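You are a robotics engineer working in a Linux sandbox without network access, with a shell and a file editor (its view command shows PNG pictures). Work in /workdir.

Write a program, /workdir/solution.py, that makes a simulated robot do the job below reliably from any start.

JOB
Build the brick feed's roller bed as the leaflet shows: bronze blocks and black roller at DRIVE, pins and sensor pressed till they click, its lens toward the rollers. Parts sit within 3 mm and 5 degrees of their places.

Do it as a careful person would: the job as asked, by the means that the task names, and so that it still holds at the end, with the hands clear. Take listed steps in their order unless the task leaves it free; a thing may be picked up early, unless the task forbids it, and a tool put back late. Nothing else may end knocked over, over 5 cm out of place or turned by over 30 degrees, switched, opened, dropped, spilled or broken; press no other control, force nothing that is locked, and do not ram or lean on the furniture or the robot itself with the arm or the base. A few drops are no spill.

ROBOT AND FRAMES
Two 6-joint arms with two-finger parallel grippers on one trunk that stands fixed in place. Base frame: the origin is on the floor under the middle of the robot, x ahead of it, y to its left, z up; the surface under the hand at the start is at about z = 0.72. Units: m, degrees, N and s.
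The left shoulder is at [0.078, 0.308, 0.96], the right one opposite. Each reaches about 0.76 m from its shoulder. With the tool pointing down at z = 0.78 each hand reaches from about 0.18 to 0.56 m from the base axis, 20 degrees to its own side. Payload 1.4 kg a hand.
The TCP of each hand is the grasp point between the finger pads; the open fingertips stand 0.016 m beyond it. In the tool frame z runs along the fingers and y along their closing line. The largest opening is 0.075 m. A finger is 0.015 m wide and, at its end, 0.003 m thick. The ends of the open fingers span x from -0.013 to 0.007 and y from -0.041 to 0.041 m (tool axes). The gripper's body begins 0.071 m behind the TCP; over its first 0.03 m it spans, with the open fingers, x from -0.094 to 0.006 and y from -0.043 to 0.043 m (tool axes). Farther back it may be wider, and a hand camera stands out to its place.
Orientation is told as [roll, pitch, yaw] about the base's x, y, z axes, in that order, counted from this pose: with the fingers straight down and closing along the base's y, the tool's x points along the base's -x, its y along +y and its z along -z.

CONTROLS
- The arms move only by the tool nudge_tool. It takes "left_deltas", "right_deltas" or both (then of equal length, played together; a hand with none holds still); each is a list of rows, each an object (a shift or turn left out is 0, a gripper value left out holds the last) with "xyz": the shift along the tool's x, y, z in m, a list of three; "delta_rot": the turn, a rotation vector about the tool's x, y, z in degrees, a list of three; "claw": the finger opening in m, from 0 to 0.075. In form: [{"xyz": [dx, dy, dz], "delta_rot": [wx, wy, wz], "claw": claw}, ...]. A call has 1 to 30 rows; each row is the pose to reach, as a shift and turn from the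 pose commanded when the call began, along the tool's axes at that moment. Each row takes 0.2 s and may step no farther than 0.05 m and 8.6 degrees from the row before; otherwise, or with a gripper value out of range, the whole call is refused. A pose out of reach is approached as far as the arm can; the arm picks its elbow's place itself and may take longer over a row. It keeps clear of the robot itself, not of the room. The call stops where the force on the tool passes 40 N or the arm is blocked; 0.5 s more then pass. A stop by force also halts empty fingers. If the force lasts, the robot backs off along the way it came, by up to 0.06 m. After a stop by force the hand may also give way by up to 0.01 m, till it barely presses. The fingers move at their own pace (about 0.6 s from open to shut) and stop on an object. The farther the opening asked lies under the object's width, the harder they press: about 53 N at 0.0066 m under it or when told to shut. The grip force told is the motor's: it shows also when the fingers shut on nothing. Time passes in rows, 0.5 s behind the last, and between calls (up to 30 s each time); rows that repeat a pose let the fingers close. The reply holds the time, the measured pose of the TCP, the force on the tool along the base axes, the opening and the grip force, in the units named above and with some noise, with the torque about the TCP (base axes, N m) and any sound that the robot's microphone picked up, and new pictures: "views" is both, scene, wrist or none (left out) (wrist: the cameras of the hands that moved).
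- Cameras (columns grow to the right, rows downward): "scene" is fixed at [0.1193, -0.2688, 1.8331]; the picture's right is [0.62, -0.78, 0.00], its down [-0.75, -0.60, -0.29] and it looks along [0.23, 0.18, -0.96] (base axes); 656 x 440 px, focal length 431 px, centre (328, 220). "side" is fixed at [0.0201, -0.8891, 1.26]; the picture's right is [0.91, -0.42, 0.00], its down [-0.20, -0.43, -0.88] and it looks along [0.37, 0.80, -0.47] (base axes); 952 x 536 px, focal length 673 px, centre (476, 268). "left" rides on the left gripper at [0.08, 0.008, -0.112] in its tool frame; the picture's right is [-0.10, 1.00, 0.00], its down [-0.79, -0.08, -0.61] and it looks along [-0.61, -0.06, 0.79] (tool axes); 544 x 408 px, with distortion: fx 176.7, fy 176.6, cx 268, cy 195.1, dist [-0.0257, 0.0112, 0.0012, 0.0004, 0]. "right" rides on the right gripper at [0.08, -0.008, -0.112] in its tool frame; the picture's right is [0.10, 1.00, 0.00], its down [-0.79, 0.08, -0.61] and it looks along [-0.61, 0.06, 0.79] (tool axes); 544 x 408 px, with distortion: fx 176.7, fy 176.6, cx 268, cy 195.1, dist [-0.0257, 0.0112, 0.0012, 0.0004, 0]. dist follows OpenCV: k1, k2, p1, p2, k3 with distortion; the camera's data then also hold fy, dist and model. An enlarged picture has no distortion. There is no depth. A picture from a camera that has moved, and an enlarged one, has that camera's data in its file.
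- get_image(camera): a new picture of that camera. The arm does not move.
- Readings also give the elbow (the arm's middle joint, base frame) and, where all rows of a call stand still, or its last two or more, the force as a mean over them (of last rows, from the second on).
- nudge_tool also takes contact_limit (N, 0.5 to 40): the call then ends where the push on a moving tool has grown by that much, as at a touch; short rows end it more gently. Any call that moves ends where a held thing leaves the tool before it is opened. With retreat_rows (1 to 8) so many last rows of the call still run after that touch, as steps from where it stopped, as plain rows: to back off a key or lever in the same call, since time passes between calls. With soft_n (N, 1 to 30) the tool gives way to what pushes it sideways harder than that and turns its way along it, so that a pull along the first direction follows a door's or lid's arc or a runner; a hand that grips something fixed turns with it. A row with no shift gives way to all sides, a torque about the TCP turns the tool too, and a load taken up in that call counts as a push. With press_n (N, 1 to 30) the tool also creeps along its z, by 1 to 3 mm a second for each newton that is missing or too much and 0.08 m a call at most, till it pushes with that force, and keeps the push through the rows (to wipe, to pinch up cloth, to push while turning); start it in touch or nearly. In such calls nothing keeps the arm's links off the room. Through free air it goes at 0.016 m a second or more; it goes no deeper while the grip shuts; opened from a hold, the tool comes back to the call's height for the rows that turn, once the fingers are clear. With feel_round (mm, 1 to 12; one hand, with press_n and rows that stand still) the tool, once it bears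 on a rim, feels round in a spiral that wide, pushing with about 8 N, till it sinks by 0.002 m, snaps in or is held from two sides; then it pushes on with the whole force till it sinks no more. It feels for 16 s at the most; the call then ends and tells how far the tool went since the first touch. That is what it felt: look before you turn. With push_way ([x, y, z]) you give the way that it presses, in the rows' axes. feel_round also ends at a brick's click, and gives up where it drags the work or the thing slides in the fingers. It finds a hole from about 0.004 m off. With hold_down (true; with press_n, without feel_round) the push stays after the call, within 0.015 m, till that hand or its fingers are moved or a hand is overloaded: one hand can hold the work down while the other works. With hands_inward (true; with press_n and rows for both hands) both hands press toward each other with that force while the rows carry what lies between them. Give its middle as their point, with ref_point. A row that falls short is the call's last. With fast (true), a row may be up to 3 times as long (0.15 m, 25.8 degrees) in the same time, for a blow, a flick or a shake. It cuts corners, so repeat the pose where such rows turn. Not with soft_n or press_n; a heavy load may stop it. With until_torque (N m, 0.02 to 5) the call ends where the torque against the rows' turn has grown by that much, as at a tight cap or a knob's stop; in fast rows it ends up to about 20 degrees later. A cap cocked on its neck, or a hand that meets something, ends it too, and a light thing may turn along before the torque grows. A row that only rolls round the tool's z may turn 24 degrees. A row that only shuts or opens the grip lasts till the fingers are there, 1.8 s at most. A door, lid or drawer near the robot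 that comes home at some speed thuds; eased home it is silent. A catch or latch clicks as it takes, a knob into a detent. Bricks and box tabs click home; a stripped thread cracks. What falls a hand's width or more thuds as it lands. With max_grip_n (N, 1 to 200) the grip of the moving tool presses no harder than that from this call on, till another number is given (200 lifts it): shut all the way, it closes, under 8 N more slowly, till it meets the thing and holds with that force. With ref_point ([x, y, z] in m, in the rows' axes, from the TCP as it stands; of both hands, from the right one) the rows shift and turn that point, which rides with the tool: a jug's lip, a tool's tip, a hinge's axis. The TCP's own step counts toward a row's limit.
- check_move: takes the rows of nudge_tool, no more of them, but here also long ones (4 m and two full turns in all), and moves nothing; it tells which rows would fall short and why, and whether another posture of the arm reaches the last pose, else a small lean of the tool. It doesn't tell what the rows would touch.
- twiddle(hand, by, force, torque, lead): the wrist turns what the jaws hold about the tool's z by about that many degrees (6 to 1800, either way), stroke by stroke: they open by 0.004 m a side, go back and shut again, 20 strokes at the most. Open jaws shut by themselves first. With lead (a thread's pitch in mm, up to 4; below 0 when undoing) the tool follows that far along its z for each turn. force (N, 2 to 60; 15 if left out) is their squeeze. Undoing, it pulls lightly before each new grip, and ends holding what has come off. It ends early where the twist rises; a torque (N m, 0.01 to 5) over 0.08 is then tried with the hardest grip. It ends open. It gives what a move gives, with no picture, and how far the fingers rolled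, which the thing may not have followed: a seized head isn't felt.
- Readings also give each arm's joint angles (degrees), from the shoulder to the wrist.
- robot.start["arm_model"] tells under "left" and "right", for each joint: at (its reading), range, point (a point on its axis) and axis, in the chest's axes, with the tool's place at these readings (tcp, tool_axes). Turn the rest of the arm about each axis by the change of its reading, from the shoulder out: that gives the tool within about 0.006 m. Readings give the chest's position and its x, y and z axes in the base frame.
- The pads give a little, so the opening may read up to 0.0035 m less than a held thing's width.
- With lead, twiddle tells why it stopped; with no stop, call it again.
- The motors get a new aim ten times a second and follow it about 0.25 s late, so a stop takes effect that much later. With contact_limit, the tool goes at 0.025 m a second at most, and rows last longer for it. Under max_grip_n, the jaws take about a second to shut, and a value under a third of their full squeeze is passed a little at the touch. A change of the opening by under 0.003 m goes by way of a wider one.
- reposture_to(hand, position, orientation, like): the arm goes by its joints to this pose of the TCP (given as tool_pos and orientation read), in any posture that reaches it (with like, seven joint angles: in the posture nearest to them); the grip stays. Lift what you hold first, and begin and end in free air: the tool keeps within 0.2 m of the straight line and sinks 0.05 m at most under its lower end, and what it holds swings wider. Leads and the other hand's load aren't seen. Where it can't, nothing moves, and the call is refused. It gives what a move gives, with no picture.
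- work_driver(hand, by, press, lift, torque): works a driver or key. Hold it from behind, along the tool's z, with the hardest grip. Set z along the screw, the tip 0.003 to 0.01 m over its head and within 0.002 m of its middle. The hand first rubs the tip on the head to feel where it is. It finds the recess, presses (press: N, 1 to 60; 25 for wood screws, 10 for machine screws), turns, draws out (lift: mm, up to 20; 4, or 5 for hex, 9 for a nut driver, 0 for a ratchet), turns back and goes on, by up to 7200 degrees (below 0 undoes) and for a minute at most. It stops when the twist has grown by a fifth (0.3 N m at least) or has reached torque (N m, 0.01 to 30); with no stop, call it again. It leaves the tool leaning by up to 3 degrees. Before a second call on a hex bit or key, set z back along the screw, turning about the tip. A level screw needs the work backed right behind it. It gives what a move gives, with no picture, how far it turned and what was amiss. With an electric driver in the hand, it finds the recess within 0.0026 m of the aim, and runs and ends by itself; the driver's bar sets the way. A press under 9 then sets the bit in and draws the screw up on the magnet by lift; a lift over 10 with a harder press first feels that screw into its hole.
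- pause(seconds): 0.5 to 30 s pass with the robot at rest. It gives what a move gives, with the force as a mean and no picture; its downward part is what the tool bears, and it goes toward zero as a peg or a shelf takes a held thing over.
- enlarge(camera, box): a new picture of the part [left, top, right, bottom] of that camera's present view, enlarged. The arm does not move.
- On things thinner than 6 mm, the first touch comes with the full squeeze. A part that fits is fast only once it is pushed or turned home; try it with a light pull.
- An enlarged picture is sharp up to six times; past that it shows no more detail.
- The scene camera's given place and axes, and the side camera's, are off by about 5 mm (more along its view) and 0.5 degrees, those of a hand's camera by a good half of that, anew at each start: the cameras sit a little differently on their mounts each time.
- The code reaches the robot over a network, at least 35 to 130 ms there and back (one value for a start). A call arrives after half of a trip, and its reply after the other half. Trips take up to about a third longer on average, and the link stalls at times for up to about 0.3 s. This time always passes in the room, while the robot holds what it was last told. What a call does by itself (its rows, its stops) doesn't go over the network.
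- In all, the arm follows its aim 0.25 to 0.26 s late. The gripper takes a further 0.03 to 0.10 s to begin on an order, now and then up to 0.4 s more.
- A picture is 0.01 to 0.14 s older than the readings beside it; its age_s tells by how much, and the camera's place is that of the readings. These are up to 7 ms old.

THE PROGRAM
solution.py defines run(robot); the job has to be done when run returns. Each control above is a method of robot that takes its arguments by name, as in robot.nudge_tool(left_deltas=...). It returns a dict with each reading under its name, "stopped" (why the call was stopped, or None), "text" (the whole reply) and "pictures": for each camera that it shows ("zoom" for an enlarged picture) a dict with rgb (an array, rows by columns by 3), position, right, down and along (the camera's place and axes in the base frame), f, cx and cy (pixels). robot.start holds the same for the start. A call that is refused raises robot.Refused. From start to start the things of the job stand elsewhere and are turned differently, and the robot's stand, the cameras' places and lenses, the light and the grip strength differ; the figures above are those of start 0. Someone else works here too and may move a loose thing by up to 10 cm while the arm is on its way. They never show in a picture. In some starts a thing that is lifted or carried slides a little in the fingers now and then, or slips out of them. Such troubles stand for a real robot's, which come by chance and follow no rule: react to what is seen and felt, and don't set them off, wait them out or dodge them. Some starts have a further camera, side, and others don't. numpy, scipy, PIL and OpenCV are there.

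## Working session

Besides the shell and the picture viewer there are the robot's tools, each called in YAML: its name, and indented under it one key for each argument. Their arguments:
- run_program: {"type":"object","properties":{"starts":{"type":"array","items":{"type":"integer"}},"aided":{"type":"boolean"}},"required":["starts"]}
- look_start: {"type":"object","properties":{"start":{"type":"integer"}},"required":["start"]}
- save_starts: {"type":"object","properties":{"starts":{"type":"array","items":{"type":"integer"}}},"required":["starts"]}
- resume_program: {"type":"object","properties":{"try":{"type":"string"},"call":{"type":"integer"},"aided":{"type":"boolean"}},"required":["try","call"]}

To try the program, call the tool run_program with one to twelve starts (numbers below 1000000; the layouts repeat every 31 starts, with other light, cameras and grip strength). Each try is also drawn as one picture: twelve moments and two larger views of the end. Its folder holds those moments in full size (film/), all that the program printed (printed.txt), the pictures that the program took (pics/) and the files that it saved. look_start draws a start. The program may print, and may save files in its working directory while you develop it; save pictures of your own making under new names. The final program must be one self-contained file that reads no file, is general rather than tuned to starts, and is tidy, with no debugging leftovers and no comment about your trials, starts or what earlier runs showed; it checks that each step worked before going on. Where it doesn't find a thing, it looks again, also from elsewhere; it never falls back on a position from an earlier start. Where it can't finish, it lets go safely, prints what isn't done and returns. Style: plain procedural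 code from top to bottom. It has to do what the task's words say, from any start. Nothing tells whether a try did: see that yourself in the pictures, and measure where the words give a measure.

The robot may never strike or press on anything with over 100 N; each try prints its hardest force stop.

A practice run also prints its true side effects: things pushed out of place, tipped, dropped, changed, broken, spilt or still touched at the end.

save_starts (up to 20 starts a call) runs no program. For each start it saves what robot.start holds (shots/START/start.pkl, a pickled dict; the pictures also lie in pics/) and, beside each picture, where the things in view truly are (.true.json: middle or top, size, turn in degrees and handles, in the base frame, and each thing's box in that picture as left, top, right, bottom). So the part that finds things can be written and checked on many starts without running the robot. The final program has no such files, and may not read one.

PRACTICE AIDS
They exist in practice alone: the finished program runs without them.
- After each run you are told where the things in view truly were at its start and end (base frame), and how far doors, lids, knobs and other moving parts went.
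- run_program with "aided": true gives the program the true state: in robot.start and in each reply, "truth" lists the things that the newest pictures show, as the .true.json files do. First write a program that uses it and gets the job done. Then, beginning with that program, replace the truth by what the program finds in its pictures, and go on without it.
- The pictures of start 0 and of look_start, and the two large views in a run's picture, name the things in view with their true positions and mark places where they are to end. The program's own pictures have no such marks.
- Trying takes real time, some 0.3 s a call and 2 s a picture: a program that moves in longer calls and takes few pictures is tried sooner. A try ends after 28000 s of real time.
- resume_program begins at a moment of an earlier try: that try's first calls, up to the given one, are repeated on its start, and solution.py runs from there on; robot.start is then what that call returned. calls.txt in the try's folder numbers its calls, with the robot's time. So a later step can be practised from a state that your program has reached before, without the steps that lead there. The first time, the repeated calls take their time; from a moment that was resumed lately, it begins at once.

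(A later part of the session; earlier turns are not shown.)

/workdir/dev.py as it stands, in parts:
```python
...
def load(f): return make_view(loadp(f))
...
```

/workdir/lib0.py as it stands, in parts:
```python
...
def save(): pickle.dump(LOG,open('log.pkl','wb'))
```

run_program:
  starts: [20,21,22,23,24,25,26,27,28,29]

```text
start 20: the program ran to its end; ended at 3439 s after 1156 calls; force stops 0; side effects: none; picture: runs/028_start20/film.png
truly, at the start (base frame, m): bronze bearing block middle [0.4, 0.085, 0.733], turned -2.0 degrees; bronze bearing block middle [0.288, 0.089, 0.733], turned -102.0 degrees; nylon bearing block middle [0.343, 0.098, 0.733], turned -76.0 degrees; nylon bearing block middle [0.471, 0.1, 0.733], turned 88.0 degrees; nylon bearing block middle [0.536, 0.124, 0.733], turned -62.0 degrees; nylon bearing block middle [0.54, 0.055, 0.733], turned 80.0 degrees; nylon bearing block middle [0.66, 0.068, 0.733], turned 45.0 degrees; nylon bearing block middle [0.583, 0.076, 0.733], turned -93.0 degrees; drive roller middle [0.41, -0.481, 0.74], turned 180.0 degrees; steel roller middle [0.477, -0.475, 0.74], turned 180.0 degrees; steel roller middle [0.543, -0.475, 0.74], turned 180.0 degrees; steel roller middle [0.61, -0.475, 0.74], turned 180.0 degrees; keeper bar middle [0.51, 0.005, 0.733], turned 0.0 degrees; keeper bar middle [0.514, -0.047, 0.733], turned 1.0 degrees; lock pin middle [0.32, -0.044, 0.728], turned 13.0 degrees; lock pin middle [0.347, -0.122, 0.728], turned 102.0 degrees
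truly, at the end (base frame, m): bronze bearing block middle [0.59, -0.12, 0.763], turned -90.0 degrees; bronze bearing block middle [0.45, -0.12, 0.763], turned -90.0 degrees; nylon bearing block middle [0.45, -0.18, 0.763], turned -90.0 degrees; nylon bearing block middle [0.45, -0.241, 0.763], turned 90.0 degrees; nylon bearing block middle [0.45, -0.3, 0.763], turned -90.0 degrees; nylon bearing block middle [0.59, -0.18, 0.763], turned 90.0 degrees; nylon bearing block middle [0.59, -0.3, 0.763], turned 90.0 degrees; nylon bearing block middle [0.59, -0.24, 0.763], turned -90.0 degrees; drive roller middle [0.527, -0.12, 0.767], turned -90.0 degrees; steel roller middle [0.519, -0.18, 0.767], turned -90.0 degrees; steel roller middle [0.519, -0.241, 0.767], turned -90.0 degrees; steel roller middle [0.52, -0.3, 0.767], turned -90.0 degrees; keeper bar middle [0.589, -0.21, 0.781], turned 90.0 degrees; keeper bar middle [0.449, -0.21, 0.781], turned 90.0 degrees; lock pin middle [0.59, -0.332, 0.785], turned 149.0 degrees; lock pin middle [0.45, -0.332, 0.785], turned 18.0 degrees
Trying again: a sensor does not go in
Trying again: a sensor is not where it was
Trying again: a sensor can't be reached
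Trying again: a sensor is not where it was
Trying again: a sensor can't be reached
Trying again: a sensor can't be reached
Trying again: a sensor can't be reached
Trying again: a sensor can't be reached
Trying again: a sensor can't be reached
Trying again: a sensor is not where it was
Trying again: the fingers missed a sensor
Not done: 1 x sensor

start 21: the program ran to its end; ended at 1435 s after 753 calls; force stops 0; side effects: none; picture: runs/028_start21/film.png
truly, at the start (base frame, m): bronze bearing block middle [0.209, 0.239, 0.733], turned 81.0 degrees; bronze bearing block middle [0.329, 0.213, 0.733], turned -158.0 degrees; nylon bearing block middle [0.454, 0.319, 0.733], turned -110.0 degrees; nylon bearing block middle [0.38, 0.259, 0.733], turned 156.0 degrees; nylon bearing block middle [0.544, 0.304, 0.733], turned -96.0 degrees; nylon bearing block middle [0.5, 0.291, 0.733], turned 120.0 degrees; nylon bearing block middle [0.678, 0.223, 0.733], turned 51.0 degrees; nylon bearing block middle [0.59, 0.321, 0.733], turned 47.0 degrees; drive roller middle [0.411, -0.281, 0.74], turned -180.0 degrees; steel roller middle [0.478, -0.275, 0.74], turned 180.0 degrees; steel roller middle [0.543, -0.275, 0.74], turned -180.0 degrees; steel roller middle [0.61, -0.275, 0.74], turned -180.0 degrees; keeper bar middle [0.499, 0.208, 0.733], turned -3.0 degrees; keeper bar middle [0.495, 0.151, 0.733], turned 0.0 degrees; lock pin middle [0.31, 0.134, 0.728], turned 94.0 degrees; lock pin middle [0.336, 0.042, 0.728], turned -152.0 degrees
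truly, at the end (base frame, m): bronze bearing block middle [0.59, 0.08, 0.763], turned -90.0 degrees; bronze bearing block middle [0.45, 0.08, 0.763], turned 90.0 degrees; nylon bearing block middle [0.59, -0.1, 0.763], turned 90.0 degrees; nylon bearing block middle [0.45, 0.02, 0.763], turned 90.0 degrees; nylon bearing block middle [0.59, 0.02, 0.763], turned -90.0 degrees; nylon bearing block middle [0.45, -0.04, 0.763], turned 90.0 degrees; nylon bearing block middle [0.59, -0.04, 0.763], turned 90.0 degrees; nylon bearing block middle [0.45, -0.1, 0.763], turned -90.0 degrees; drive roller middle [0.526, 0.081, 0.767], turned -90.0 degrees; steel roller middle [0.519, 0.02, 0.767], turned 90.0 degrees; steel roller middle [0.519, -0.1, 0.767], turned 90.0 degrees; steel roller middle [0.519, -0.04, 0.767], turned 90.0 degrees; keeper bar middle [0.45, -0.009, 0.781], turned -90.0 degrees; keeper bar middle [0.59, -0.01, 0.781], turned 90.0 degrees; lock pin middle [0.45, -0.132, 0.785], turned 91.0 degrees; lock pin middle [0.45, 0.112, 0.785], turned -9.0 degrees
Trying again: a bronze block does not go in
The roller bed is built.

start 22: the program ran to its end; ended at 1335 s after 696 calls; force stops 0; side effects: none; picture: runs/028_start22/film.png
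truly, at the start (base frame, m): bronze bearing block middle [0.372, 0.206, 0.733], turned 129.0 degrees; bronze bearing block middle [0.299, 0.052, 0.733], turned -90.0 degrees; nylon bearing block middle [0.425, 0.213, 0.733], turned -101.0 degrees; nylon bearing block middle [0.461, 0.153, 0.733], turned -89.0 degrees; nylon bearing block middle [0.523, 0.21, 0.733], turned -23.0 degrees; nylon bearing block middle [0.536, 0.151, 0.733], turned -100.0 degrees; nylon bearing block middle [0.664, 0.27, 0.733], turned -21.0 degrees; nylon bearing block middle [0.688, 0.171, 0.733], turned -83.0 degrees; drive roller middle [0.41, -0.381, 0.74], turned 180.0 degrees; steel roller middle [0.477, -0.375, 0.74], turned 180.0 degrees; steel roller middle [0.543, -0.375, 0.74], turned 180.0 degrees; steel roller middle [0.61, -0.375, 0.74], turned 180.0 degrees; keeper bar middle [0.491, 0.103, 0.733], turned -3.0 degrees; keeper bar middle [0.512, 0.051, 0.733], turned -1.0 degrees; lock pin middle [0.285, -0.034, 0.728], turned 75.0 degrees; lock pin middle [0.342, 0.018, 0.728], turned -48.0 degrees
truly, at the end (base frame, m): bronze bearing block middle [0.59, -0.021, 0.763], turned 90.0 degrees; bronze bearing block middle [0.45, -0.021, 0.763], turned -90.0 degrees; nylon bearing block middle [0.45, -0.08, 0.763], turned -90.0 degrees; nylon bearing block middle [0.45, -0.2, 0.763], turned -90.0 degrees; nylon bearing block middle [0.59, -0.08, 0.763], turned -90.0 degrees; nylon bearing block middle [0.59, -0.2, 0.763], turned -90.0 degrees; nylon bearing block middle [0.45, -0.14, 0.763], turned -90.0 degrees; nylon bearing block middle [0.59, -0.14, 0.763], turned 90.0 degrees; drive roller middle [0.526, -0.02, 0.767], turned -90.0 degrees; steel roller middle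 [0.519, -0.14, 0.767], turned 90.0 degrees; steel roller middle [0.519, -0.2, 0.767], turned 90.0 degrees; steel roller middle [0.52, -0.08, 0.767], turned -90.0 degrees; keeper bar middle [0.59, -0.11, 0.781], turned 90.0 degrees; keeper bar middle [0.449, -0.111, 0.781], turned 90.0 degrees; lock pin middle [0.59, 0.012, 0.785], turned 69.0 degrees; lock pin middle [0.45, 0.012, 0.785], turned -10.0 degrees
The roller bed is built.

start 23: the program ran to its end; ended at 1677 s after 843 calls; force stops 0; side effects: none; picture: runs/028_start23/film.png
truly, at the start (base frame, m): bronze bearing block middle [0.387, 0.147, 0.733], turned -91.0 degrees; bronze bearing block middle [0.201, 0.021, 0.733], turned -32.0 degrees; nylon bearing block middle [0.359, 0.2, 0.733], turned 117.0 degrees; nylon bearing block middle [0.426, 0.142, 0.733], turned -110.0 degrees; nylon bearing block middle [0.513, 0.225, 0.733], turned 112.0 degrees; nylon bearing block middle [0.51, 0.154, 0.733], turned -95.0 degrees; nylon bearing block middle [0.707, 0.175, 0.733], turned -29.0 degrees; nylon bearing block middle [0.602, 0.182, 0.733], turned -92.0 degrees; drive roller middle [0.41, -0.381, 0.74], turned 180.0 degrees; steel roller middle [0.477, -0.375, 0.74], turned 180.0 degrees; steel roller middle [0.543, -0.375, 0.74], turned 180.0 degrees; steel roller middle [0.61, -0.375, 0.74], turned 180.0 degrees; keeper bar middle [0.512, 0.097, 0.733], turned -1.0 degrees; keeper bar middle [0.51, 0.059, 0.733], turned 0.0 degrees; lock pin middle [0.31, 0.037, 0.728], turned 160.0 degrees; lock pin middle [0.33, -0.063, 0.728], turned -69.0 degrees
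truly, at the end (base frame, m): bronze bearing block middle [0.45, -0.02, 0.763], turned -90.0 degrees; bronze bearing block middle [0.59, -0.02, 0.763], turned -90.0 degrees; nylon bearing block middle [0.45, -0.08, 0.763], turned 90.0 degrees; nylon bearing block middle [0.59, -0.2, 0.763], turned -90.0 degrees; nylon bearing block middle [0.59, -0.14, 0.763], turned -90.0 degrees; nylon bearing block middle [0.45, -0.14, 0.763], turned -90.0 degrees; nylon bearing block middle [0.45, -0.2, 0.763], turned -90.0 degrees; nylon bearing block middle [0.59, -0.08, 0.763], turned -90.0 degrees; drive roller middle [0.526, -0.02, 0.767], turned -90.0 degrees; steel roller middle [0.519, -0.2, 0.767], turned 90.0 degrees; steel roller middle [0.52, -0.14, 0.767], turned 90.0 degrees; steel roller middle [0.519, -0.08, 0.767], turned 90.0 degrees; keeper bar middle [0.59, -0.111, 0.781], turned 90.0 degrees; keeper bar middle [0.45, -0.11, 0.781], turned 90.0 degrees; lock pin middle [0.59, 0.012, 0.785], turned 19.0 degrees; lock pin middle [0.59, -0.232, 0.785], turned 78.0 degrees
Trying again: the fingers missed a pin
The roller bed is built.

start 24: the program ran to its end; ended at 1481 s after 764 calls; force stops 0; side effects: none; picture: runs/028_start24/film.png
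truly, at the start (base frame, m): bronze bearing block middle [0.367, 0.2, 0.733], turned -7.0 degrees; bronze bearing block middle [0.347, 0.087, 0.733], turned -74.0 degrees; nylon bearing block middle [0.418, 0.16, 0.733], turned 7.0 degrees; nylon bearing block middle [0.527, 0.159, 0.733], turned -108.0 degrees; nylon bearing block middle [0.469, 0.223, 0.733], turned -69.0 degrees; nylon bearing block middle [0.67, 0.161, 0.733], turned -89.0 degrees; nylon bearing block middle [0.661, 0.25, 0.733], turned -132.0 degrees; nylon bearing block middle [0.603, 0.2, 0.733], turned -70.0 degrees; drive roller middle [0.46, -0.381, 0.74], turned 180.0 degrees; steel roller middle [0.527, -0.375, 0.74], turned 180.0 degrees; steel roller middle [0.593, -0.375, 0.74], turned 180.0 degrees; steel roller middle [0.66, -0.375, 0.74], turned 180.0 degrees; keeper bar middle [0.56, 0.105, 0.733], turned 0.0 degrees; keeper bar middle [0.559, 0.056, 0.733], turned -2.0 degrees; lock pin middle [0.335, -0.036, 0.728], turned -163.0 degrees; lock pin middle [0.384, 0.023, 0.728], turned 126.0 degrees
truly, at the end (base frame, m): bronze bearing block middle [0.64, -0.02, 0.763], turned -90.0 degrees; bronze bearing block middle [0.5, -0.02, 0.763], turned -90.0 degrees; nylon bearing block middle [0.5, -0.08, 0.763], turned -90.0 degrees; nylon bearing block middle [0.5, -0.14, 0.763], turned -90.0 degrees; nylon bearing block middle [0.64, -0.08, 0.763], turned -90.0 degrees; nylon bearing block middle [0.64, -0.2, 0.763], turned 90.0 degrees; nylon bearing block middle [0.5, -0.201, 0.763], turned 90.0 degrees; nylon bearing block middle [0.64, -0.14, 0.763], turned 90.0 degrees; drive roller middle [0.575, -0.02, 0.767], turned -90.0 degrees; steel roller middle [0.57, -0.08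, 0.767], turned -90.0 degrees; steel roller middle [0.57, -0.2, 0.767], turned -90.0 degrees; steel roller middle [0.57, -0.14, 0.767], turned -90.0 degrees; keeper bar middle [0.5, -0.11, 0.781], turned -90.0 degrees; keeper bar middle [0.64, -0.11, 0.781], turned 90.0 degrees; lock pin middle [0.5, 0.012, 0.785], turned 121.0 degrees; lock pin middle [0.64, 0.012, 0.785], turned 33.0 degrees
The roller bed is built.

start 25: the program ran to its end; ended at 1827 s after 872 calls; force stops 0; side effects: none; picture: runs/028_start25/film.png
truly, at the start (base frame, m): bronze bearing block middle [0.274, 0.232, 0.733], turned 167.0 degrees; bronze bearing block middle [0.321, 0.172, 0.733], turned 105.0 degrees; nylon bearing block middle [0.551, 0.303, 0.733], turned -52.0 degrees; nylon bearing block middle [0.447, 0.265, 0.733], turned 28.0 degrees; nylon bearing block middle [0.648, 0.261, 0.733], turned 101.0 degrees; nylon bearing block middle [0.568, 0.253, 0.733], turned 78.0 degrees; nylon bearing block middle [0.756, 0.279, 0.733], turned 168.0 degrees; nylon bearing block middle [0.716, 0.148, 0.733], turned -102.0 degrees; drive roller middle [0.411, -0.281, 0.74], turned -180.0 degrees; steel roller middle [0.478, -0.275, 0.74], turned 180.0 degrees; steel roller middle [0.543, -0.275, 0.74], turned -180.0 degrees; steel roller middle [0.61, -0.275, 0.74], turned -180.0 degrees; keeper bar middle [0.517, 0.206, 0.733], turned -2.0 degrees; keeper bar middle [0.504, 0.153, 0.733], turned 2.0 degrees; lock pin middle [0.425, 0.063, 0.728], turned -170.0 degrees; lock pin middle [0.353, 0.104, 0.728], turned 132.0 degrees
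truly, at the end (base frame, m): bronze bearing block middle [0.45, 0.08, 0.763], turned 90.0 degrees; bronze bearing block middle [0.59, 0.08, 0.763], turned 90.0 degrees; nylon bearing block middle [0.45, -0.04, 0.763], turned -90.0 degrees; nylon bearing block middle [0.45, 0.02, 0.763], turned -90.0 degrees; nylon bearing block middle [0.59, -0.04, 0.763], turned 90.0 degrees; nylon bearing block middle [0.59, 0.02, 0.763], turned 90.0 degrees; nylon bearing block middle [0.59, -0.1, 0.763], turned 90.0 degrees; nylon bearing block middle [0.45, -0.1, 0.763], turned -90.0 degrees; drive roller middle [0.526, 0.081, 0.767], turned -90.0 degrees; steel roller middle [0.52, 0.021, 0.767], turned 90.0 degrees; steel roller middle [0.519, -0.1, 0.767], turned 90.0 degrees; steel roller middle [0.519, -0.04, 0.767], turned 90.0 degrees; keeper bar middle [0.59, -0.01, 0.781], turned -90.0 degrees; keeper bar middle [0.45, -0.01, 0.781], turned -90.0 degrees; lock pin middle [0.59, -0.132, 0.785], turned 87.0 degrees; lock pin middle [0.59, 0.112, 0.785], turned 33.0 degrees
Trying again: the fingers missed a bronze block
Trying again: the fingers missed a nylon block
Trying again: stopped in row 10 (left hand): the held thing left the tool; the commanded pose is now the measured one
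Trying again: stopped in row 30 (right hand): the held thing left the tool; the commanded pose is now the measured one
Trying again: the fingers missed a pin
The roller bed is built.

start 26: the program ran to its end; ended at 1689 s after 852 calls; force stops 0; side effects: none; picture: runs/028_start26/film.png
truly, at the start (base frame, m): bronze bearing block middle [0.322, 0.061, 0.733], turned 136.0 degrees; bronze bearing block middle [0.383, 0.166, 0.733], turned -6.0 degrees; nylon bearing block middle [0.411, 0.113, 0.733], turned -6.0 degrees; nylon bearing block middle [0.409, 0.066, 0.733], turned -87.0 degrees; nylon bearing block middle [0.514, 0.114, 0.733], turned -64.0 degrees; nylon bearing block middle [0.614, 0.125, 0.733], turned -91.0 degrees; nylon bearing block middle [0.763, 0.098, 0.733], turned 38.0 degrees; nylon bearing block middle [0.737, 0.002, 0.733], turned -77.0 degrees; drive roller middle [0.46, -0.431, 0.74], turned 180.0 degrees; steel roller middle [0.527, -0.425, 0.74], turned 180.0 degrees; steel roller middle [0.593, -0.425, 0.74], turned 180.0 degrees; steel roller middle [0.66, -0.425, 0.74], turned 180.0 degrees; keeper bar middle [0.583, 0.059, 0.733], turned 3.0 degrees; keeper bar middle [0.546, 0.005, 0.733], turned 1.0 degrees; lock pin middle [0.382, 0.001, 0.728], turned 171.0 degrees; lock pin middle [0.391, -0.179, 0.728], turned 171.0 degrees
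truly, at the end (base frame, m): bronze bearing block middle [0.5, -0.07, 0.763], turned 90.0 degrees; bronze bearing block middle [0.64, -0.07, 0.763], turned -90.0 degrees; nylon bearing block middle [0.5, -0.19, 0.763], turned 90.0 degrees; nylon bearing block middle [0.5, -0.13, 0.763], turned -90.0 degrees; nylon bearing block middle [0.64, -0.13, 0.763], turned -90.0 degrees; nylon bearing block middle [0.5, -0.25, 0.763], turned 90.0 degrees; nylon bearing block middle [0.64, -0.19, 0.763], turned 90.0 degrees; nylon bearing block middle [0.64, -0.25, 0.763], turned 90.0 degrees; drive roller middle [0.575, -0.07, 0.767], turned -90.0 degrees; steel roller middle [0.569, -0.19, 0.767], turned -90.0 degrees; steel roller middle [0.57, -0.25, 0.767], turned -90.0 degrees; steel roller middle [0.57, -0.131, 0.767], turned -90.0 degrees; keeper bar middle [0.64, -0.16, 0.781], turned 90.0 degrees; keeper bar middle [0.5, -0.16, 0.781], turned 90.0 degrees; lock pin middle [0.64, -0.038, 0.785], turned 61.0 degrees; lock pin middle [0.5, -0.038, 0.785], turned -10.0 degrees
Trying again: the fingers missed a nylon block
Trying again: stopped in row 11 (left hand): the held thing left the tool; the commanded pose is now the measured one
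The roller bed is built.

start 27: the program ran to its end; ended at 1338 s after 688 calls; force stops 0; side effects: none; picture: runs/028_start27/film.png
truly, at the start (base frame, m): bronze bearing block middle [0.377, 0.109, 0.733], turned 147.0 degrees; bronze bearing block middle [0.26, -0.003, 0.733], turned -123.0 degrees; nylon bearing block middle [0.475, 0.113, 0.733], turned -148.0 degrees; nylon bearing block middle [0.443, 0.052, 0.733], turned -79.0 degrees; nylon bearing block middle [0.64, 0.16, 0.733], turned 57.0 degrees; nylon bearing block middle [0.561, 0.084, 0.733], turned -99.0 degrees; nylon bearing block middle [0.65, 0.087, 0.733], turned -82.0 degrees; nylon bearing block middle [0.691, 0.054, 0.733], turned -85.0 degrees; drive roller middle [0.41, -0.481, 0.74], turned 180.0 degrees; steel roller middle [0.477, -0.475, 0.74], turned 180.0 degrees; steel roller middle [0.543, -0.475, 0.74], turned 180.0 degrees; steel roller middle [0.61, -0.475, 0.74], turned 180.0 degrees; keeper bar middle [0.51, 0.005, 0.733], turned 0.0 degrees; keeper bar middle [0.502, -0.039, 0.733], turned -4.0 degrees; lock pin middle [0.316, -0.032, 0.728], turned -133.0 degrees; lock pin middle [0.333, -0.131, 0.728], turned 30.0 degrees
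truly, at the end (base frame, m): bronze bearing block middle [0.45, -0.12, 0.763], turned 90.0 degrees; bronze bearing block middle [0.59, -0.12, 0.763], turned 90.0 degrees; nylon bearing block middle [0.59, -0.24, 0.763], turned -90.0 degrees; nylon bearing block middle [0.59, -0.18, 0.763], turned -90.0 degrees; nylon bearing block middle [0.45, -0.24, 0.763], turned -90.0 degrees; nylon bearing block middle [0.45, -0.181, 0.763], turned -90.0 degrees; nylon bearing block middle [0.59, -0.3, 0.763], turned -90.0 degrees; nylon bearing block middle [0.45, -0.3, 0.763], turned -90.0 degrees; drive roller middle [0.526, -0.12, 0.767], turned -90.0 degrees; steel roller middle [0.519, -0.24, 0.767], turned -90.0 degrees; steel roller middle [0.52, -0.3, 0.767], turned -90.0 degrees; steel roller middle [0.52, -0.18, 0.767], turned -90.0 degrees; keeper bar middle [0.59, -0.21, 0.781], turned 90.0 degrees; keeper bar middle [0.45, -0.211, 0.781], turned 90.0 degrees; lock pin middle [0.45, -0.088, 0.785], turned -22.0 degrees; lock pin middle [0.59, -0.332, 0.785], turned 140.0 degrees
The roller bed is built.

start 28: the program ran to its end; ended at 1912 s after 936 calls; force stops 0; side effects: none; picture: runs/028_start28/film.png
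truly, at the start (base frame, m): bronze bearing block middle [0.334, 0.164, 0.733], turned -84.0 degrees; bronze bearing block middle [0.431, 0.216, 0.733], turned -114.0 degrees; nylon bearing block middle [0.635, 0.219, 0.733], turned -93.0 degrees; nylon bearing block middle [0.48, 0.207, 0.733], turned 131.0 degrees; nylon bearing block middle [0.66, 0.358, 0.733], turned 2.0 degrees; nylon bearing block middle [0.674, 0.249, 0.733], turned -67.0 degrees; nylon bearing block middle [0.679, 0.297, 0.733], turned 24.0 degrees; nylon bearing block middle [0.724, 0.236, 0.733], turned 71.0 degrees; drive roller middle [0.46, -0.331, 0.74], turned 180.0 degrees; steel roller middle [0.527, -0.325, 0.74], turned 180.0 degrees; steel roller middle [0.593, -0.325, 0.74], turned 180.0 degrees; steel roller middle [0.66, -0.325, 0.74], turned 180.0 degrees; keeper bar middle [0.56, 0.155, 0.733], turned 0.0 degrees; keeper bar middle [0.564, 0.103, 0.733], turned -5.0 degrees; lock pin middle [0.363, 0.076, 0.728], turned -17.0 degrees; lock pin middle [0.346, -0.068, 0.728], turned -38.0 degrees
truly, at the end (base frame, m): bronze bearing block middle [0.5, 0.03, 0.763], turned -90.0 degrees; bronze bearing block middle [0.64, 0.03, 0.763], turned -90.0 degrees; nylon bearing block middle [0.5, -0.09, 0.763], turned -90.0 degrees; nylon bearing block middle [0.5, -0.03, 0.763], turned 90.0 degrees; nylon bearing block middle [0.64, -0.09, 0.763], turned -90.0 degrees; nylon bearing block middle [0.64, -0.15, 0.763], turned 90.0 degrees; nylon bearing block middle [0.5, -0.151, 0.763], turned 90.0 degrees; nylon bearing block middle [0.64, -0.03, 0.763], turned -90.0 degrees; drive roller middle [0.577, 0.03, 0.767], turned -90.0 degrees; steel roller middle [0.569,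 -0.15, 0.767], turned -90.0 degrees; steel roller middle [0.57, -0.09, 0.767], turned -90.0 degrees; steel roller middle [0.57, -0.029, 0.767], turned -90.0 degrees; keeper bar middle [0.64, -0.06, 0.781], turned 90.0 degrees; keeper bar middle [0.5, -0.061, 0.781], turned -90.0 degrees; lock pin middle [0.64, 0.062, 0.785], turned 28.0 degrees; lock pin middle [0.64, -0.182, 0.785], turned 168.0 degrees
The roller bed is built.

start 29: the program ran to its end; ended at 1328 s after 673 calls; force stops 0; side effects: none; picture: runs/028_start29/film.png
truly, at the start (base frame, m): bronze bearing block middle [0.387, 0.308, 0.733], turned 179.0 degrees; bronze bearing block middle [0.431, 0.252, 0.733], turned 126.0 degrees; nylon bearing block middle [0.382, 0.247, 0.733], turned -97.0 degrees; nylon bearing block middle [0.479, 0.261, 0.733], turned 72.0 degrees; nylon bearing block middle [0.682, 0.256, 0.733], turned -101.0 degrees; nylon bearing block middle [0.545, 0.298, 0.733], turned 52.0 degrees; nylon bearing block middle [0.627, 0.412, 0.733], turned 68.0 degrees; nylon bearing block middle [0.603, 0.316, 0.733], turned 48.0 degrees; drive roller middle [0.41, -0.281, 0.74], turned 180.0 degrees; steel roller middle [0.477, -0.275, 0.74], turned 180.0 degrees; steel roller middle [0.543, -0.275, 0.74], turned 180.0 degrees; steel roller middle [0.61, -0.275, 0.74], turned 180.0 degrees; keeper bar middle [0.51, 0.205, 0.733], turned 0.0 degrees; keeper bar middle [0.51, 0.159, 0.733], turned 0.0 degrees; lock pin middle [0.303, 0.18, 0.728], turned -88.0 degrees; lock pin middle [0.307, 0.065, 0.728], turned -152.0 degrees
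truly, at the end (base frame, m): bronze bearing block middle [0.45, 0.08, 0.763], turned 90.0 degrees; bronze bearing block middle [0.59, 0.08, 0.763], turned 90.0 degrees; nylon bearing block middle [0.45, 0.02, 0.763], turned -90.0 degrees; nylon bearing block middle [0.59, 0.02, 0.763], turned 90.0 degrees; nylon bearing block middle [0.59, -0.04, 0.763], turned -90.0 degrees; nylon bearing block middle [0.45, -0.04, 0.763], turned -90.0 degrees; nylon bearing block middle [0.59, -0.1, 0.763], turned -90.0 degrees; nylon bearing block middle [0.45, -0.1, 0.763], turned -90.0 degrees; drive roller middle [0.526, 0.081, 0.767], turned -90.0 degrees; steel roller middle [0.52, 0.02, 0.767], turned 90.0 degrees; steel roller middle [0.519, -0.1, 0.767], turned 90.0 degrees; steel roller middle [0.52, -0.04, 0.767], turned 90.0 degrees; keeper bar middle [0.45, -0.01, 0.781], turned -90.0 degrees; keeper bar middle [0.59, -0.01, 0.781], turned -90.0 degrees; lock pin middle [0.59, -0.132, 0.785], turned 144.0 degrees; lock pin middle [0.59, 0.112, 0.785], turned 25.0 degrees
The roller bed is built.
```

```bash
cd /workdir; ls runs/028_start21 runs/028_start21/film; ls runs/028_start21/pics | tail -6; python - <<'E'
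from PIL import Image, ImageDraw
import glob
W,H=408,306
im=Image.new('RGB',(W*5,H*2))
for k,s in enumerate(range(20,30)):
    f=sorted(glob.glob('runs/028_start%d/pics/*.png'%s),key=lambda p:int(p.split('/')[-1].split('_')[0]))[-1]
    p=Image.open(f).convert('RGB').resize((W,H)).point(lambda v:255*(v/255)**0.7); ImageDraw.Draw(p).text((4,4),'%d %s'%(s,f.split('/')[-1]),fill=(255,255,0)); im.paste(p,(k%5*W,k//5*H))
im.save('x.png')
E
```

```text
runs/028_start21:
calls.txt
film
film.png
pics
printed.txt
solution.py

runs/028_start21/film:
00_0s.png
01_69s.png
02_110s.png
03_146s.png
04_217s.png
05_326s.png
06_457s.png
07_642s.png
08_893s.png
09_1045s.png
10_1241s.png
11_1435s.png
788_zoom.json
788_zoom.png
800_zoom.json
800_zoom.png
801_zoom.json
801_zoom.png
```

View /workdir/x.png

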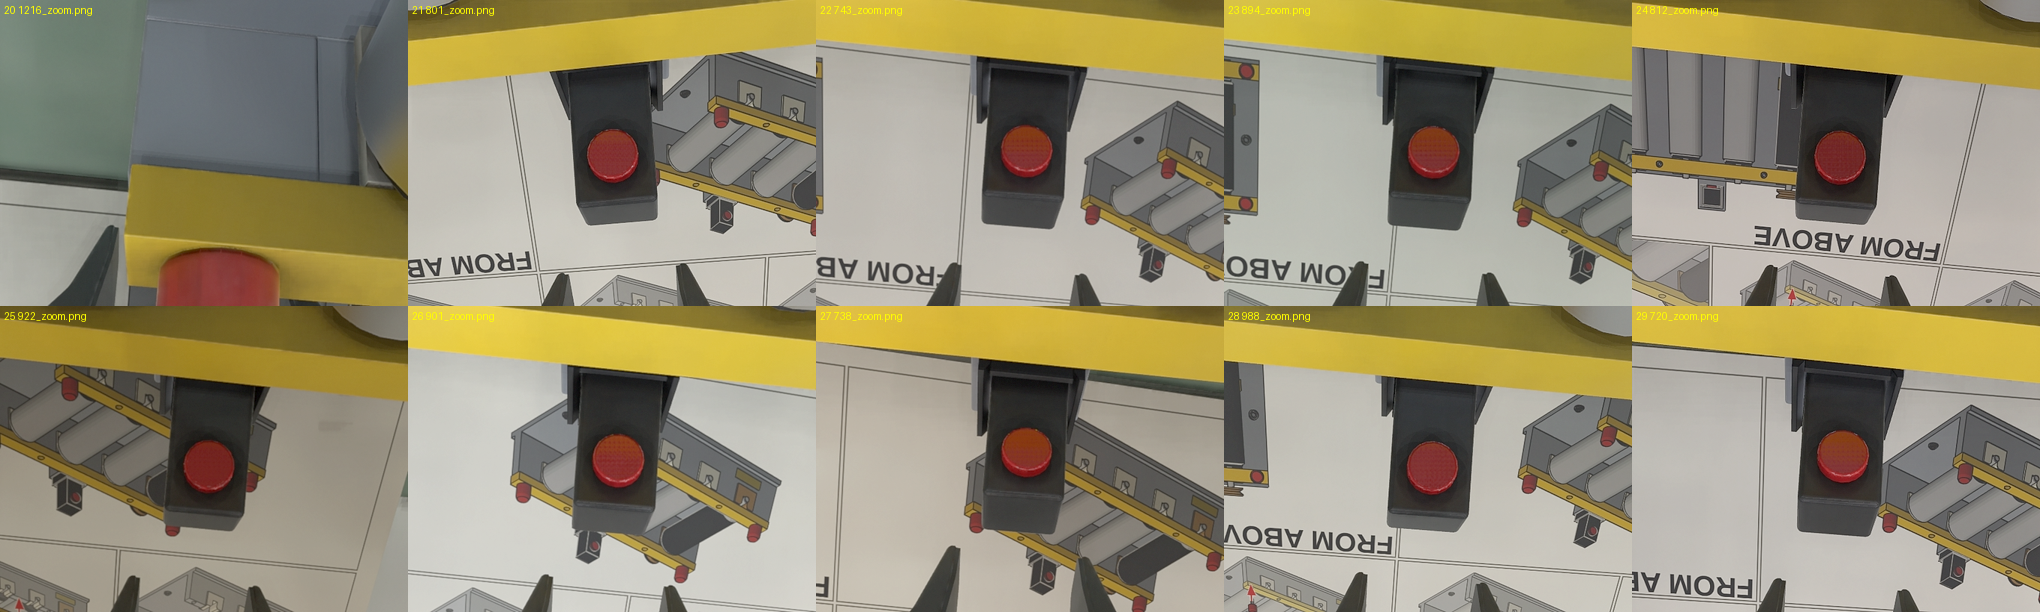

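View /workdir/runs/028_start20/film.png

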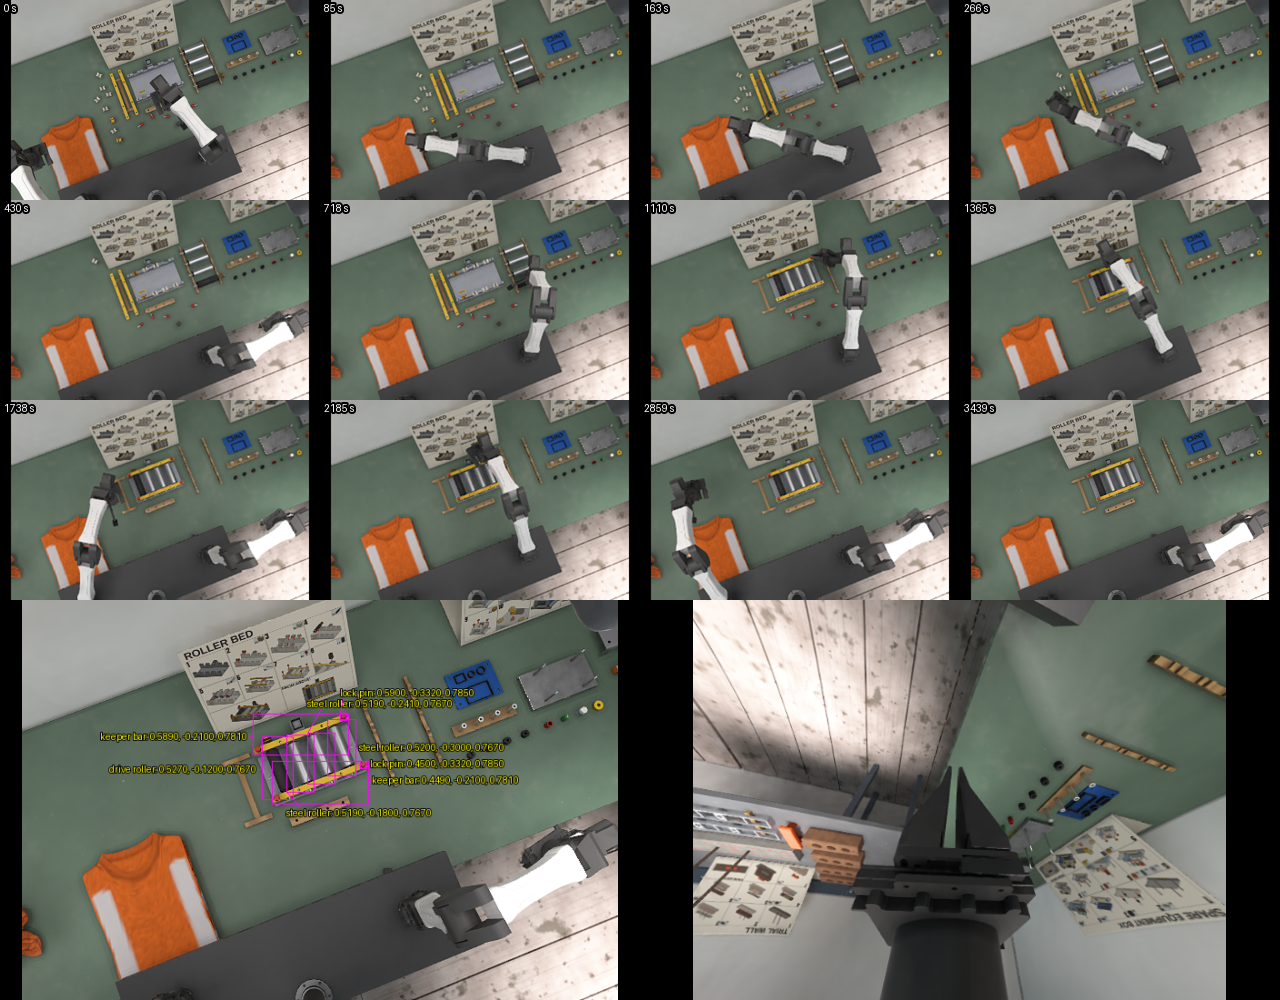

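```bash
cd /workdir; awk '$2>1150 && $2<1560' runs/028_start20/calls.txt | awk '{printf "%s:%s:%s ", $1,int($2),substr($4,1,3)}' | fold -w 220; echo; ls runs/028_start20/pics | grep png | sort -n | awk -F_ '$1>680 && $1<900 {printf "%s ", $1}'; cat runs/028_start20/pics/000_scene.json | head -c 600
```

```text
591:1150:nud 592:1152:nud 593:1152:enl 594:1160:nud 595:1162:nud 596:1162:enl 597:1165:nud 598:1165:enl 599:1166:enl 600:1168:nud 601:1169:nud 602:1170:nud 603:1171:nud 604:1173:nud 605:1175:nud 606:1177:nud 607:1179:nud
 608:1181:nud 609:1182:nud 610:1184:nud 611:1186:nud 612:1187:nud 613:1188:nud 614:1190:nud 615:1191:nud 616:1192:enl 617:1193:enl 618:1206:nud 619:1206:enl 620:1208:nud 621:1208:enl 622:1210:nud 623:1212:nud 624:1214:nu
d 625:1215:nud 626:1216:enl 627:1224:nud 628:1225:nud 629:1225:enl 630:1228:nud 631:1228:enl 632:1229:enl 633:1231:nud 634:1232:nud 635:1234:nud 636:1236:nud 637:1238:nud 638:1240:nud 639:1241:nud 640:1243:nud 641:1245:n
ud 642:1246:nud 643:1249:nud 644:1249:nud 645:1251:nud 646:1252:nud 647:1252:enl 648:1254:enl 649:1265:nud 650:1268:nud 651:1268:enl 652:1271:nud 653:1271:enl 654:1272:nud 655:1274:nud 656:1276:nud 657:1277:nud 658:1277:
enl 659:1285:nud 660:1287:nud 661:1287:enl 662:1290:nud 663:1290:enl 664:1292:enl 665:1293:nud 666:1294:nud 667:1295:nud 668:1296:nud 669:1297:nud 670:1298:nud 671:1300:nud 672:1302:nud 673:1304:nud 674:1306:nud 675:1308
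:nud 676:1309:nud 677:1311:nud 678:1312:nud 679:1314:nud 680:1316:nud 681:1316:enl 682:1318:enl 683:1327:nud 684:1328:enl 685:1330:nud 686:1330:enl 687:1332:nud 688:1334:nud 689:1336:nud 690:1338:nud 691:1338:enl 692:134
6:nud 693:1348:nud 694:1348:enl 695:1352:nud 696:1352:enl 697:1354:enl 698:1356:enl 699:1361:nud 700:1362:nud 701:1364:nud 702:1365:nud 703:1366:nud 704:1367:nud 705:1369:nud 706:1371:nud 707:1373:nud 708:1375:nud 709:13
77:nud 710:1379:nud 711:1381:nud 712:1383:nud 713:1384:nud 714:1385:nud 715:1386:nud 716:1387:nud 717:1389:nud 718:1391:nud 719:1393:nud 720:1395:nud 721:1397:nud 722:1399:nud 723:1401:nud 724:1403:nud 725:1405:nud 726:1
406:nud 727:1407:nud 728:1408:nud 729:1410:nud 730:1412:nud 731:1414:nud 732:1416:nud 733:1418:nud 734:1420:nud 735:1422:nud 736:1423:nud 737:1424:nud 738:1425:nud 739:1426:nud 740:1428:nud 741:1430:nud 742:1432:nud 743:
1434:nud 744:1436:nud 745:1438:nud 746:1440:nud 747:1442:nud 748:1443:nud 749:1444:nud 750:1445:nud 751:1446:nud 752:1447:nud 753:1449:nud 754:1451:nud 755:1453:nud 756:1455:nud 757:1458:nud 758:1460:nud 759:1462:nud 760
:1463:rep 761:1466:nud 762:1466:rep 763:1466:enl 764:1485:nud 765:1487:nud 766:1487:enl 767:1490:nud 768:1491:nud 769:1494:nud 770:1495:nud 771:1499:nud 772:1505:nud 773:1506:nud 774:1506:enl 775:1507:enl 776:1507:enl 77
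7:1507:enl 778:1507:enl 779:1507:enl 780:1507:enl 781:1507:enl 782:1507:enl 783:1507:enl 784:1507:enl 785:1507:enl 786:1508:enl 787:1508:enl 788:1508:enl 789:1508:enl 790:1508:enl 791:1539:nud 792:1546:nud 793:1549:nud 7
94:1549:enl 
682 683 699 700 703 705 710 713 715 716 734 735 737 739 744 747 749 750 751 818 821 829 830 831 832 833 834 835 836 837 838 839 840 841 842 843 844 845 850 852 856 857 864 865 866 867 868 869 870 871 872 873 874 875 876 877 878 879 880 883 885 888 890 896 897 898 899 {"position": [0.2309, -0.1221, 2.2327], "right": [-0.3652, -0.9309, 0.0], "down": [-0.924, 0.3625, -0.1221], "along": [0.1136, -0.0446, -0.9925], "f": 604.4, "cx": 328.0, "cy": 220.0, "age_s": 0.031}
```

```bash
cd /workdir; cat > pm.py <<'E'
import sys
from PIL import Image, ImageDraw
import glob
d=sys.argv[1]; ids=sys.argv[2:]; W,H=480,360; C=4
im=Image.new('RGB',(W*C,H*((len(ids)+C-1)//C)))
for k,i in enumerate(ids):
    f=glob.glob('runs/%s/pics/%03d_*.png'%(d,int(i)))[0]
    p=Image.open(f).convert('RGB').resize((W,H)).point(lambda v:255*(v/255)**0.7); ImageDraw.Draw(p).text((4,4),f.split('/')[-1],fill=(255,0,255)); im.paste(p,(k%C*W,k//C*H))
im.save('x.png')
E
python pm.py 028_start20 737 739 744 747 749 750 751 818 821 850 852 856
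```

```text
(no output)
```

View /workdir/x.png

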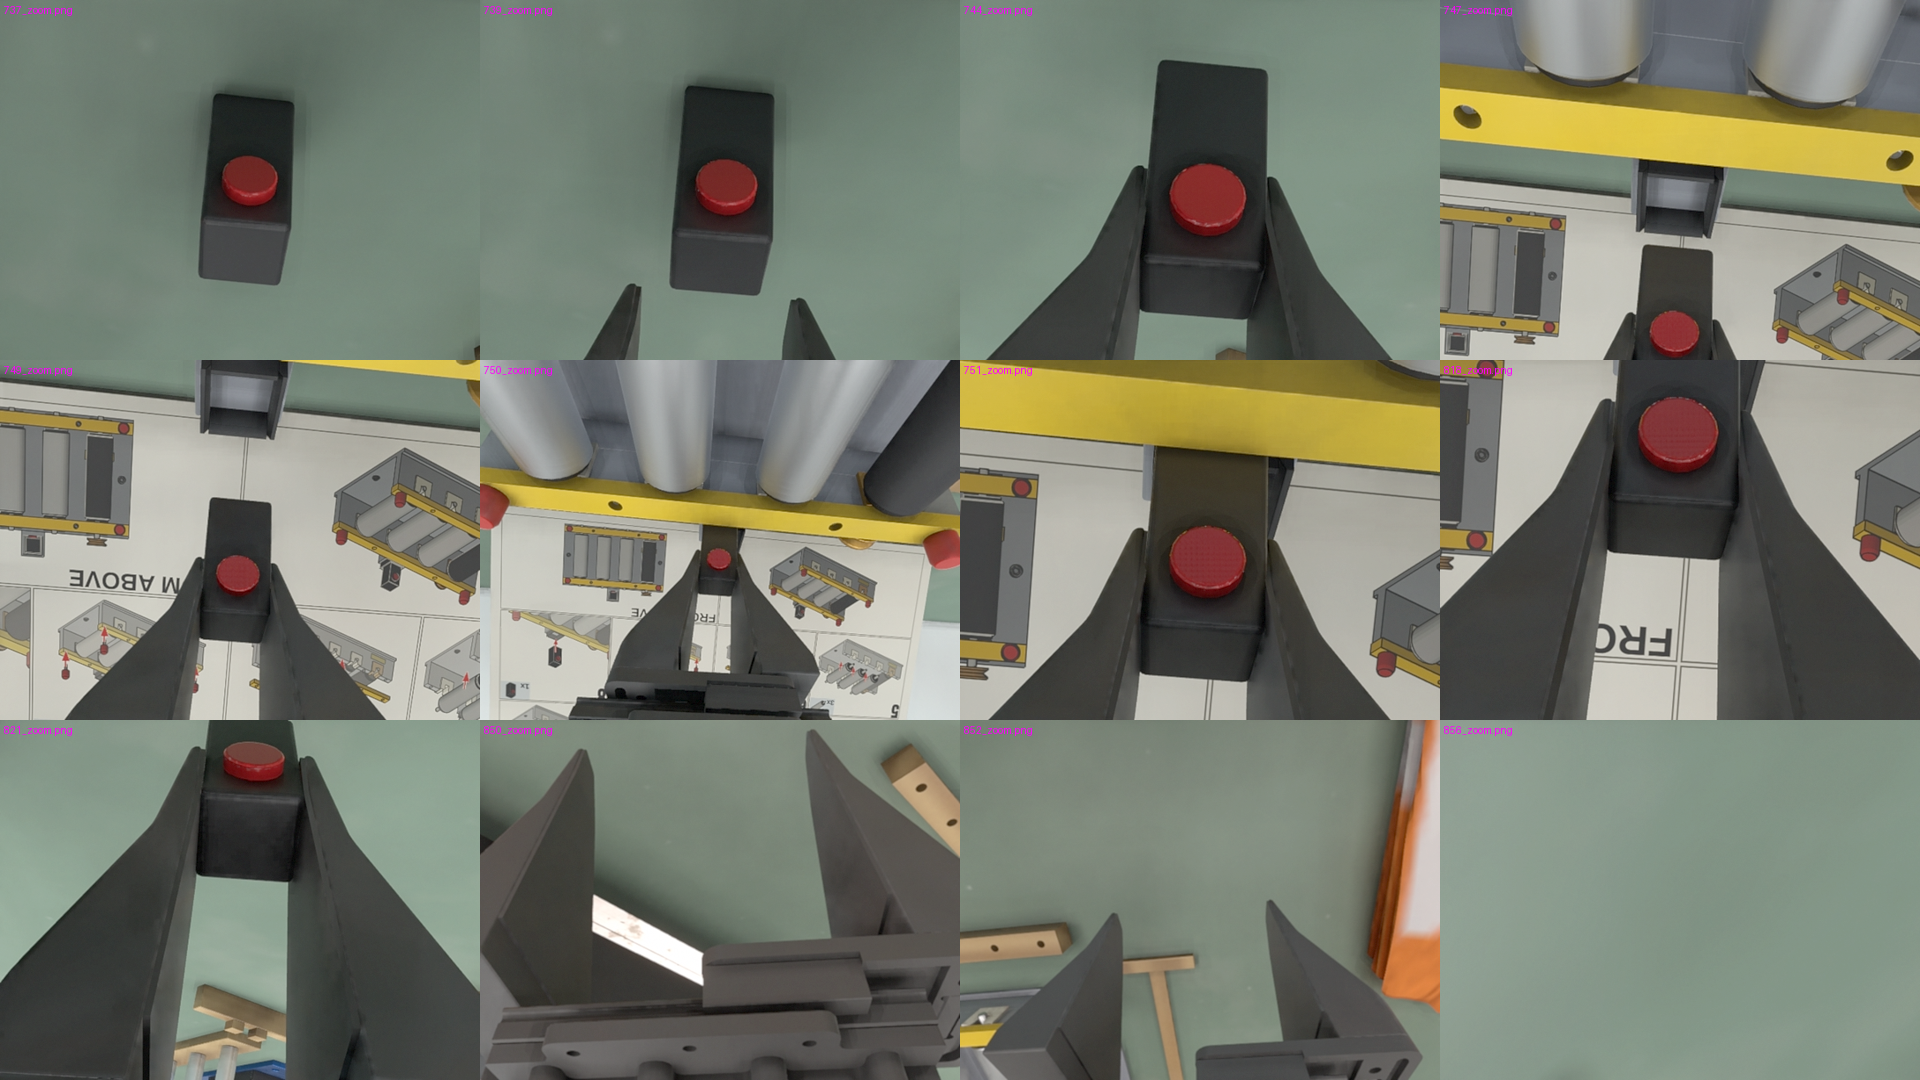

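```bash
cd /workdir; for i in 744 747 749 750 751 818 821; do python -c "
import json,numpy as np
j=json.load(open('runs/028_start20/pics/${i}_zoom.json')); print($i,j['position'],j['along'],j['f'],j.get('age_s'))"; done; python pm.py 028_start20 829 830 831 832 833 834 835 836 837 838 839 840 841 842 843 844
```

```text
744 [0.1951, -0.1456, 0.8576] [0.4159, -0.7723, -0.4803] 946.5 0.048
747 [0.4997, -0.2184, 0.9157] [0.8586, 0.0321, -0.5116] 607.2 0.04
749 [0.5033, -0.2177, 0.883] [0.8275, 0.0223, -0.5611] 533.4 0.048
750 [0.5135, -0.2162, 0.8865] [0.8646, 0.0283, -0.5017] 290.6 0.053
751 [0.5138, -0.2162, 0.8862] [0.8655, 0.0284, -0.5002] 946.5 0.048
818 [0.5064, -0.2176, 0.8862] [0.8404, 0.023, -0.5415] 988.3 0.023
821 [0.1741, -0.1542, 0.8664] [0.3549, -0.79, -0.5001] 804.4 0.027
```

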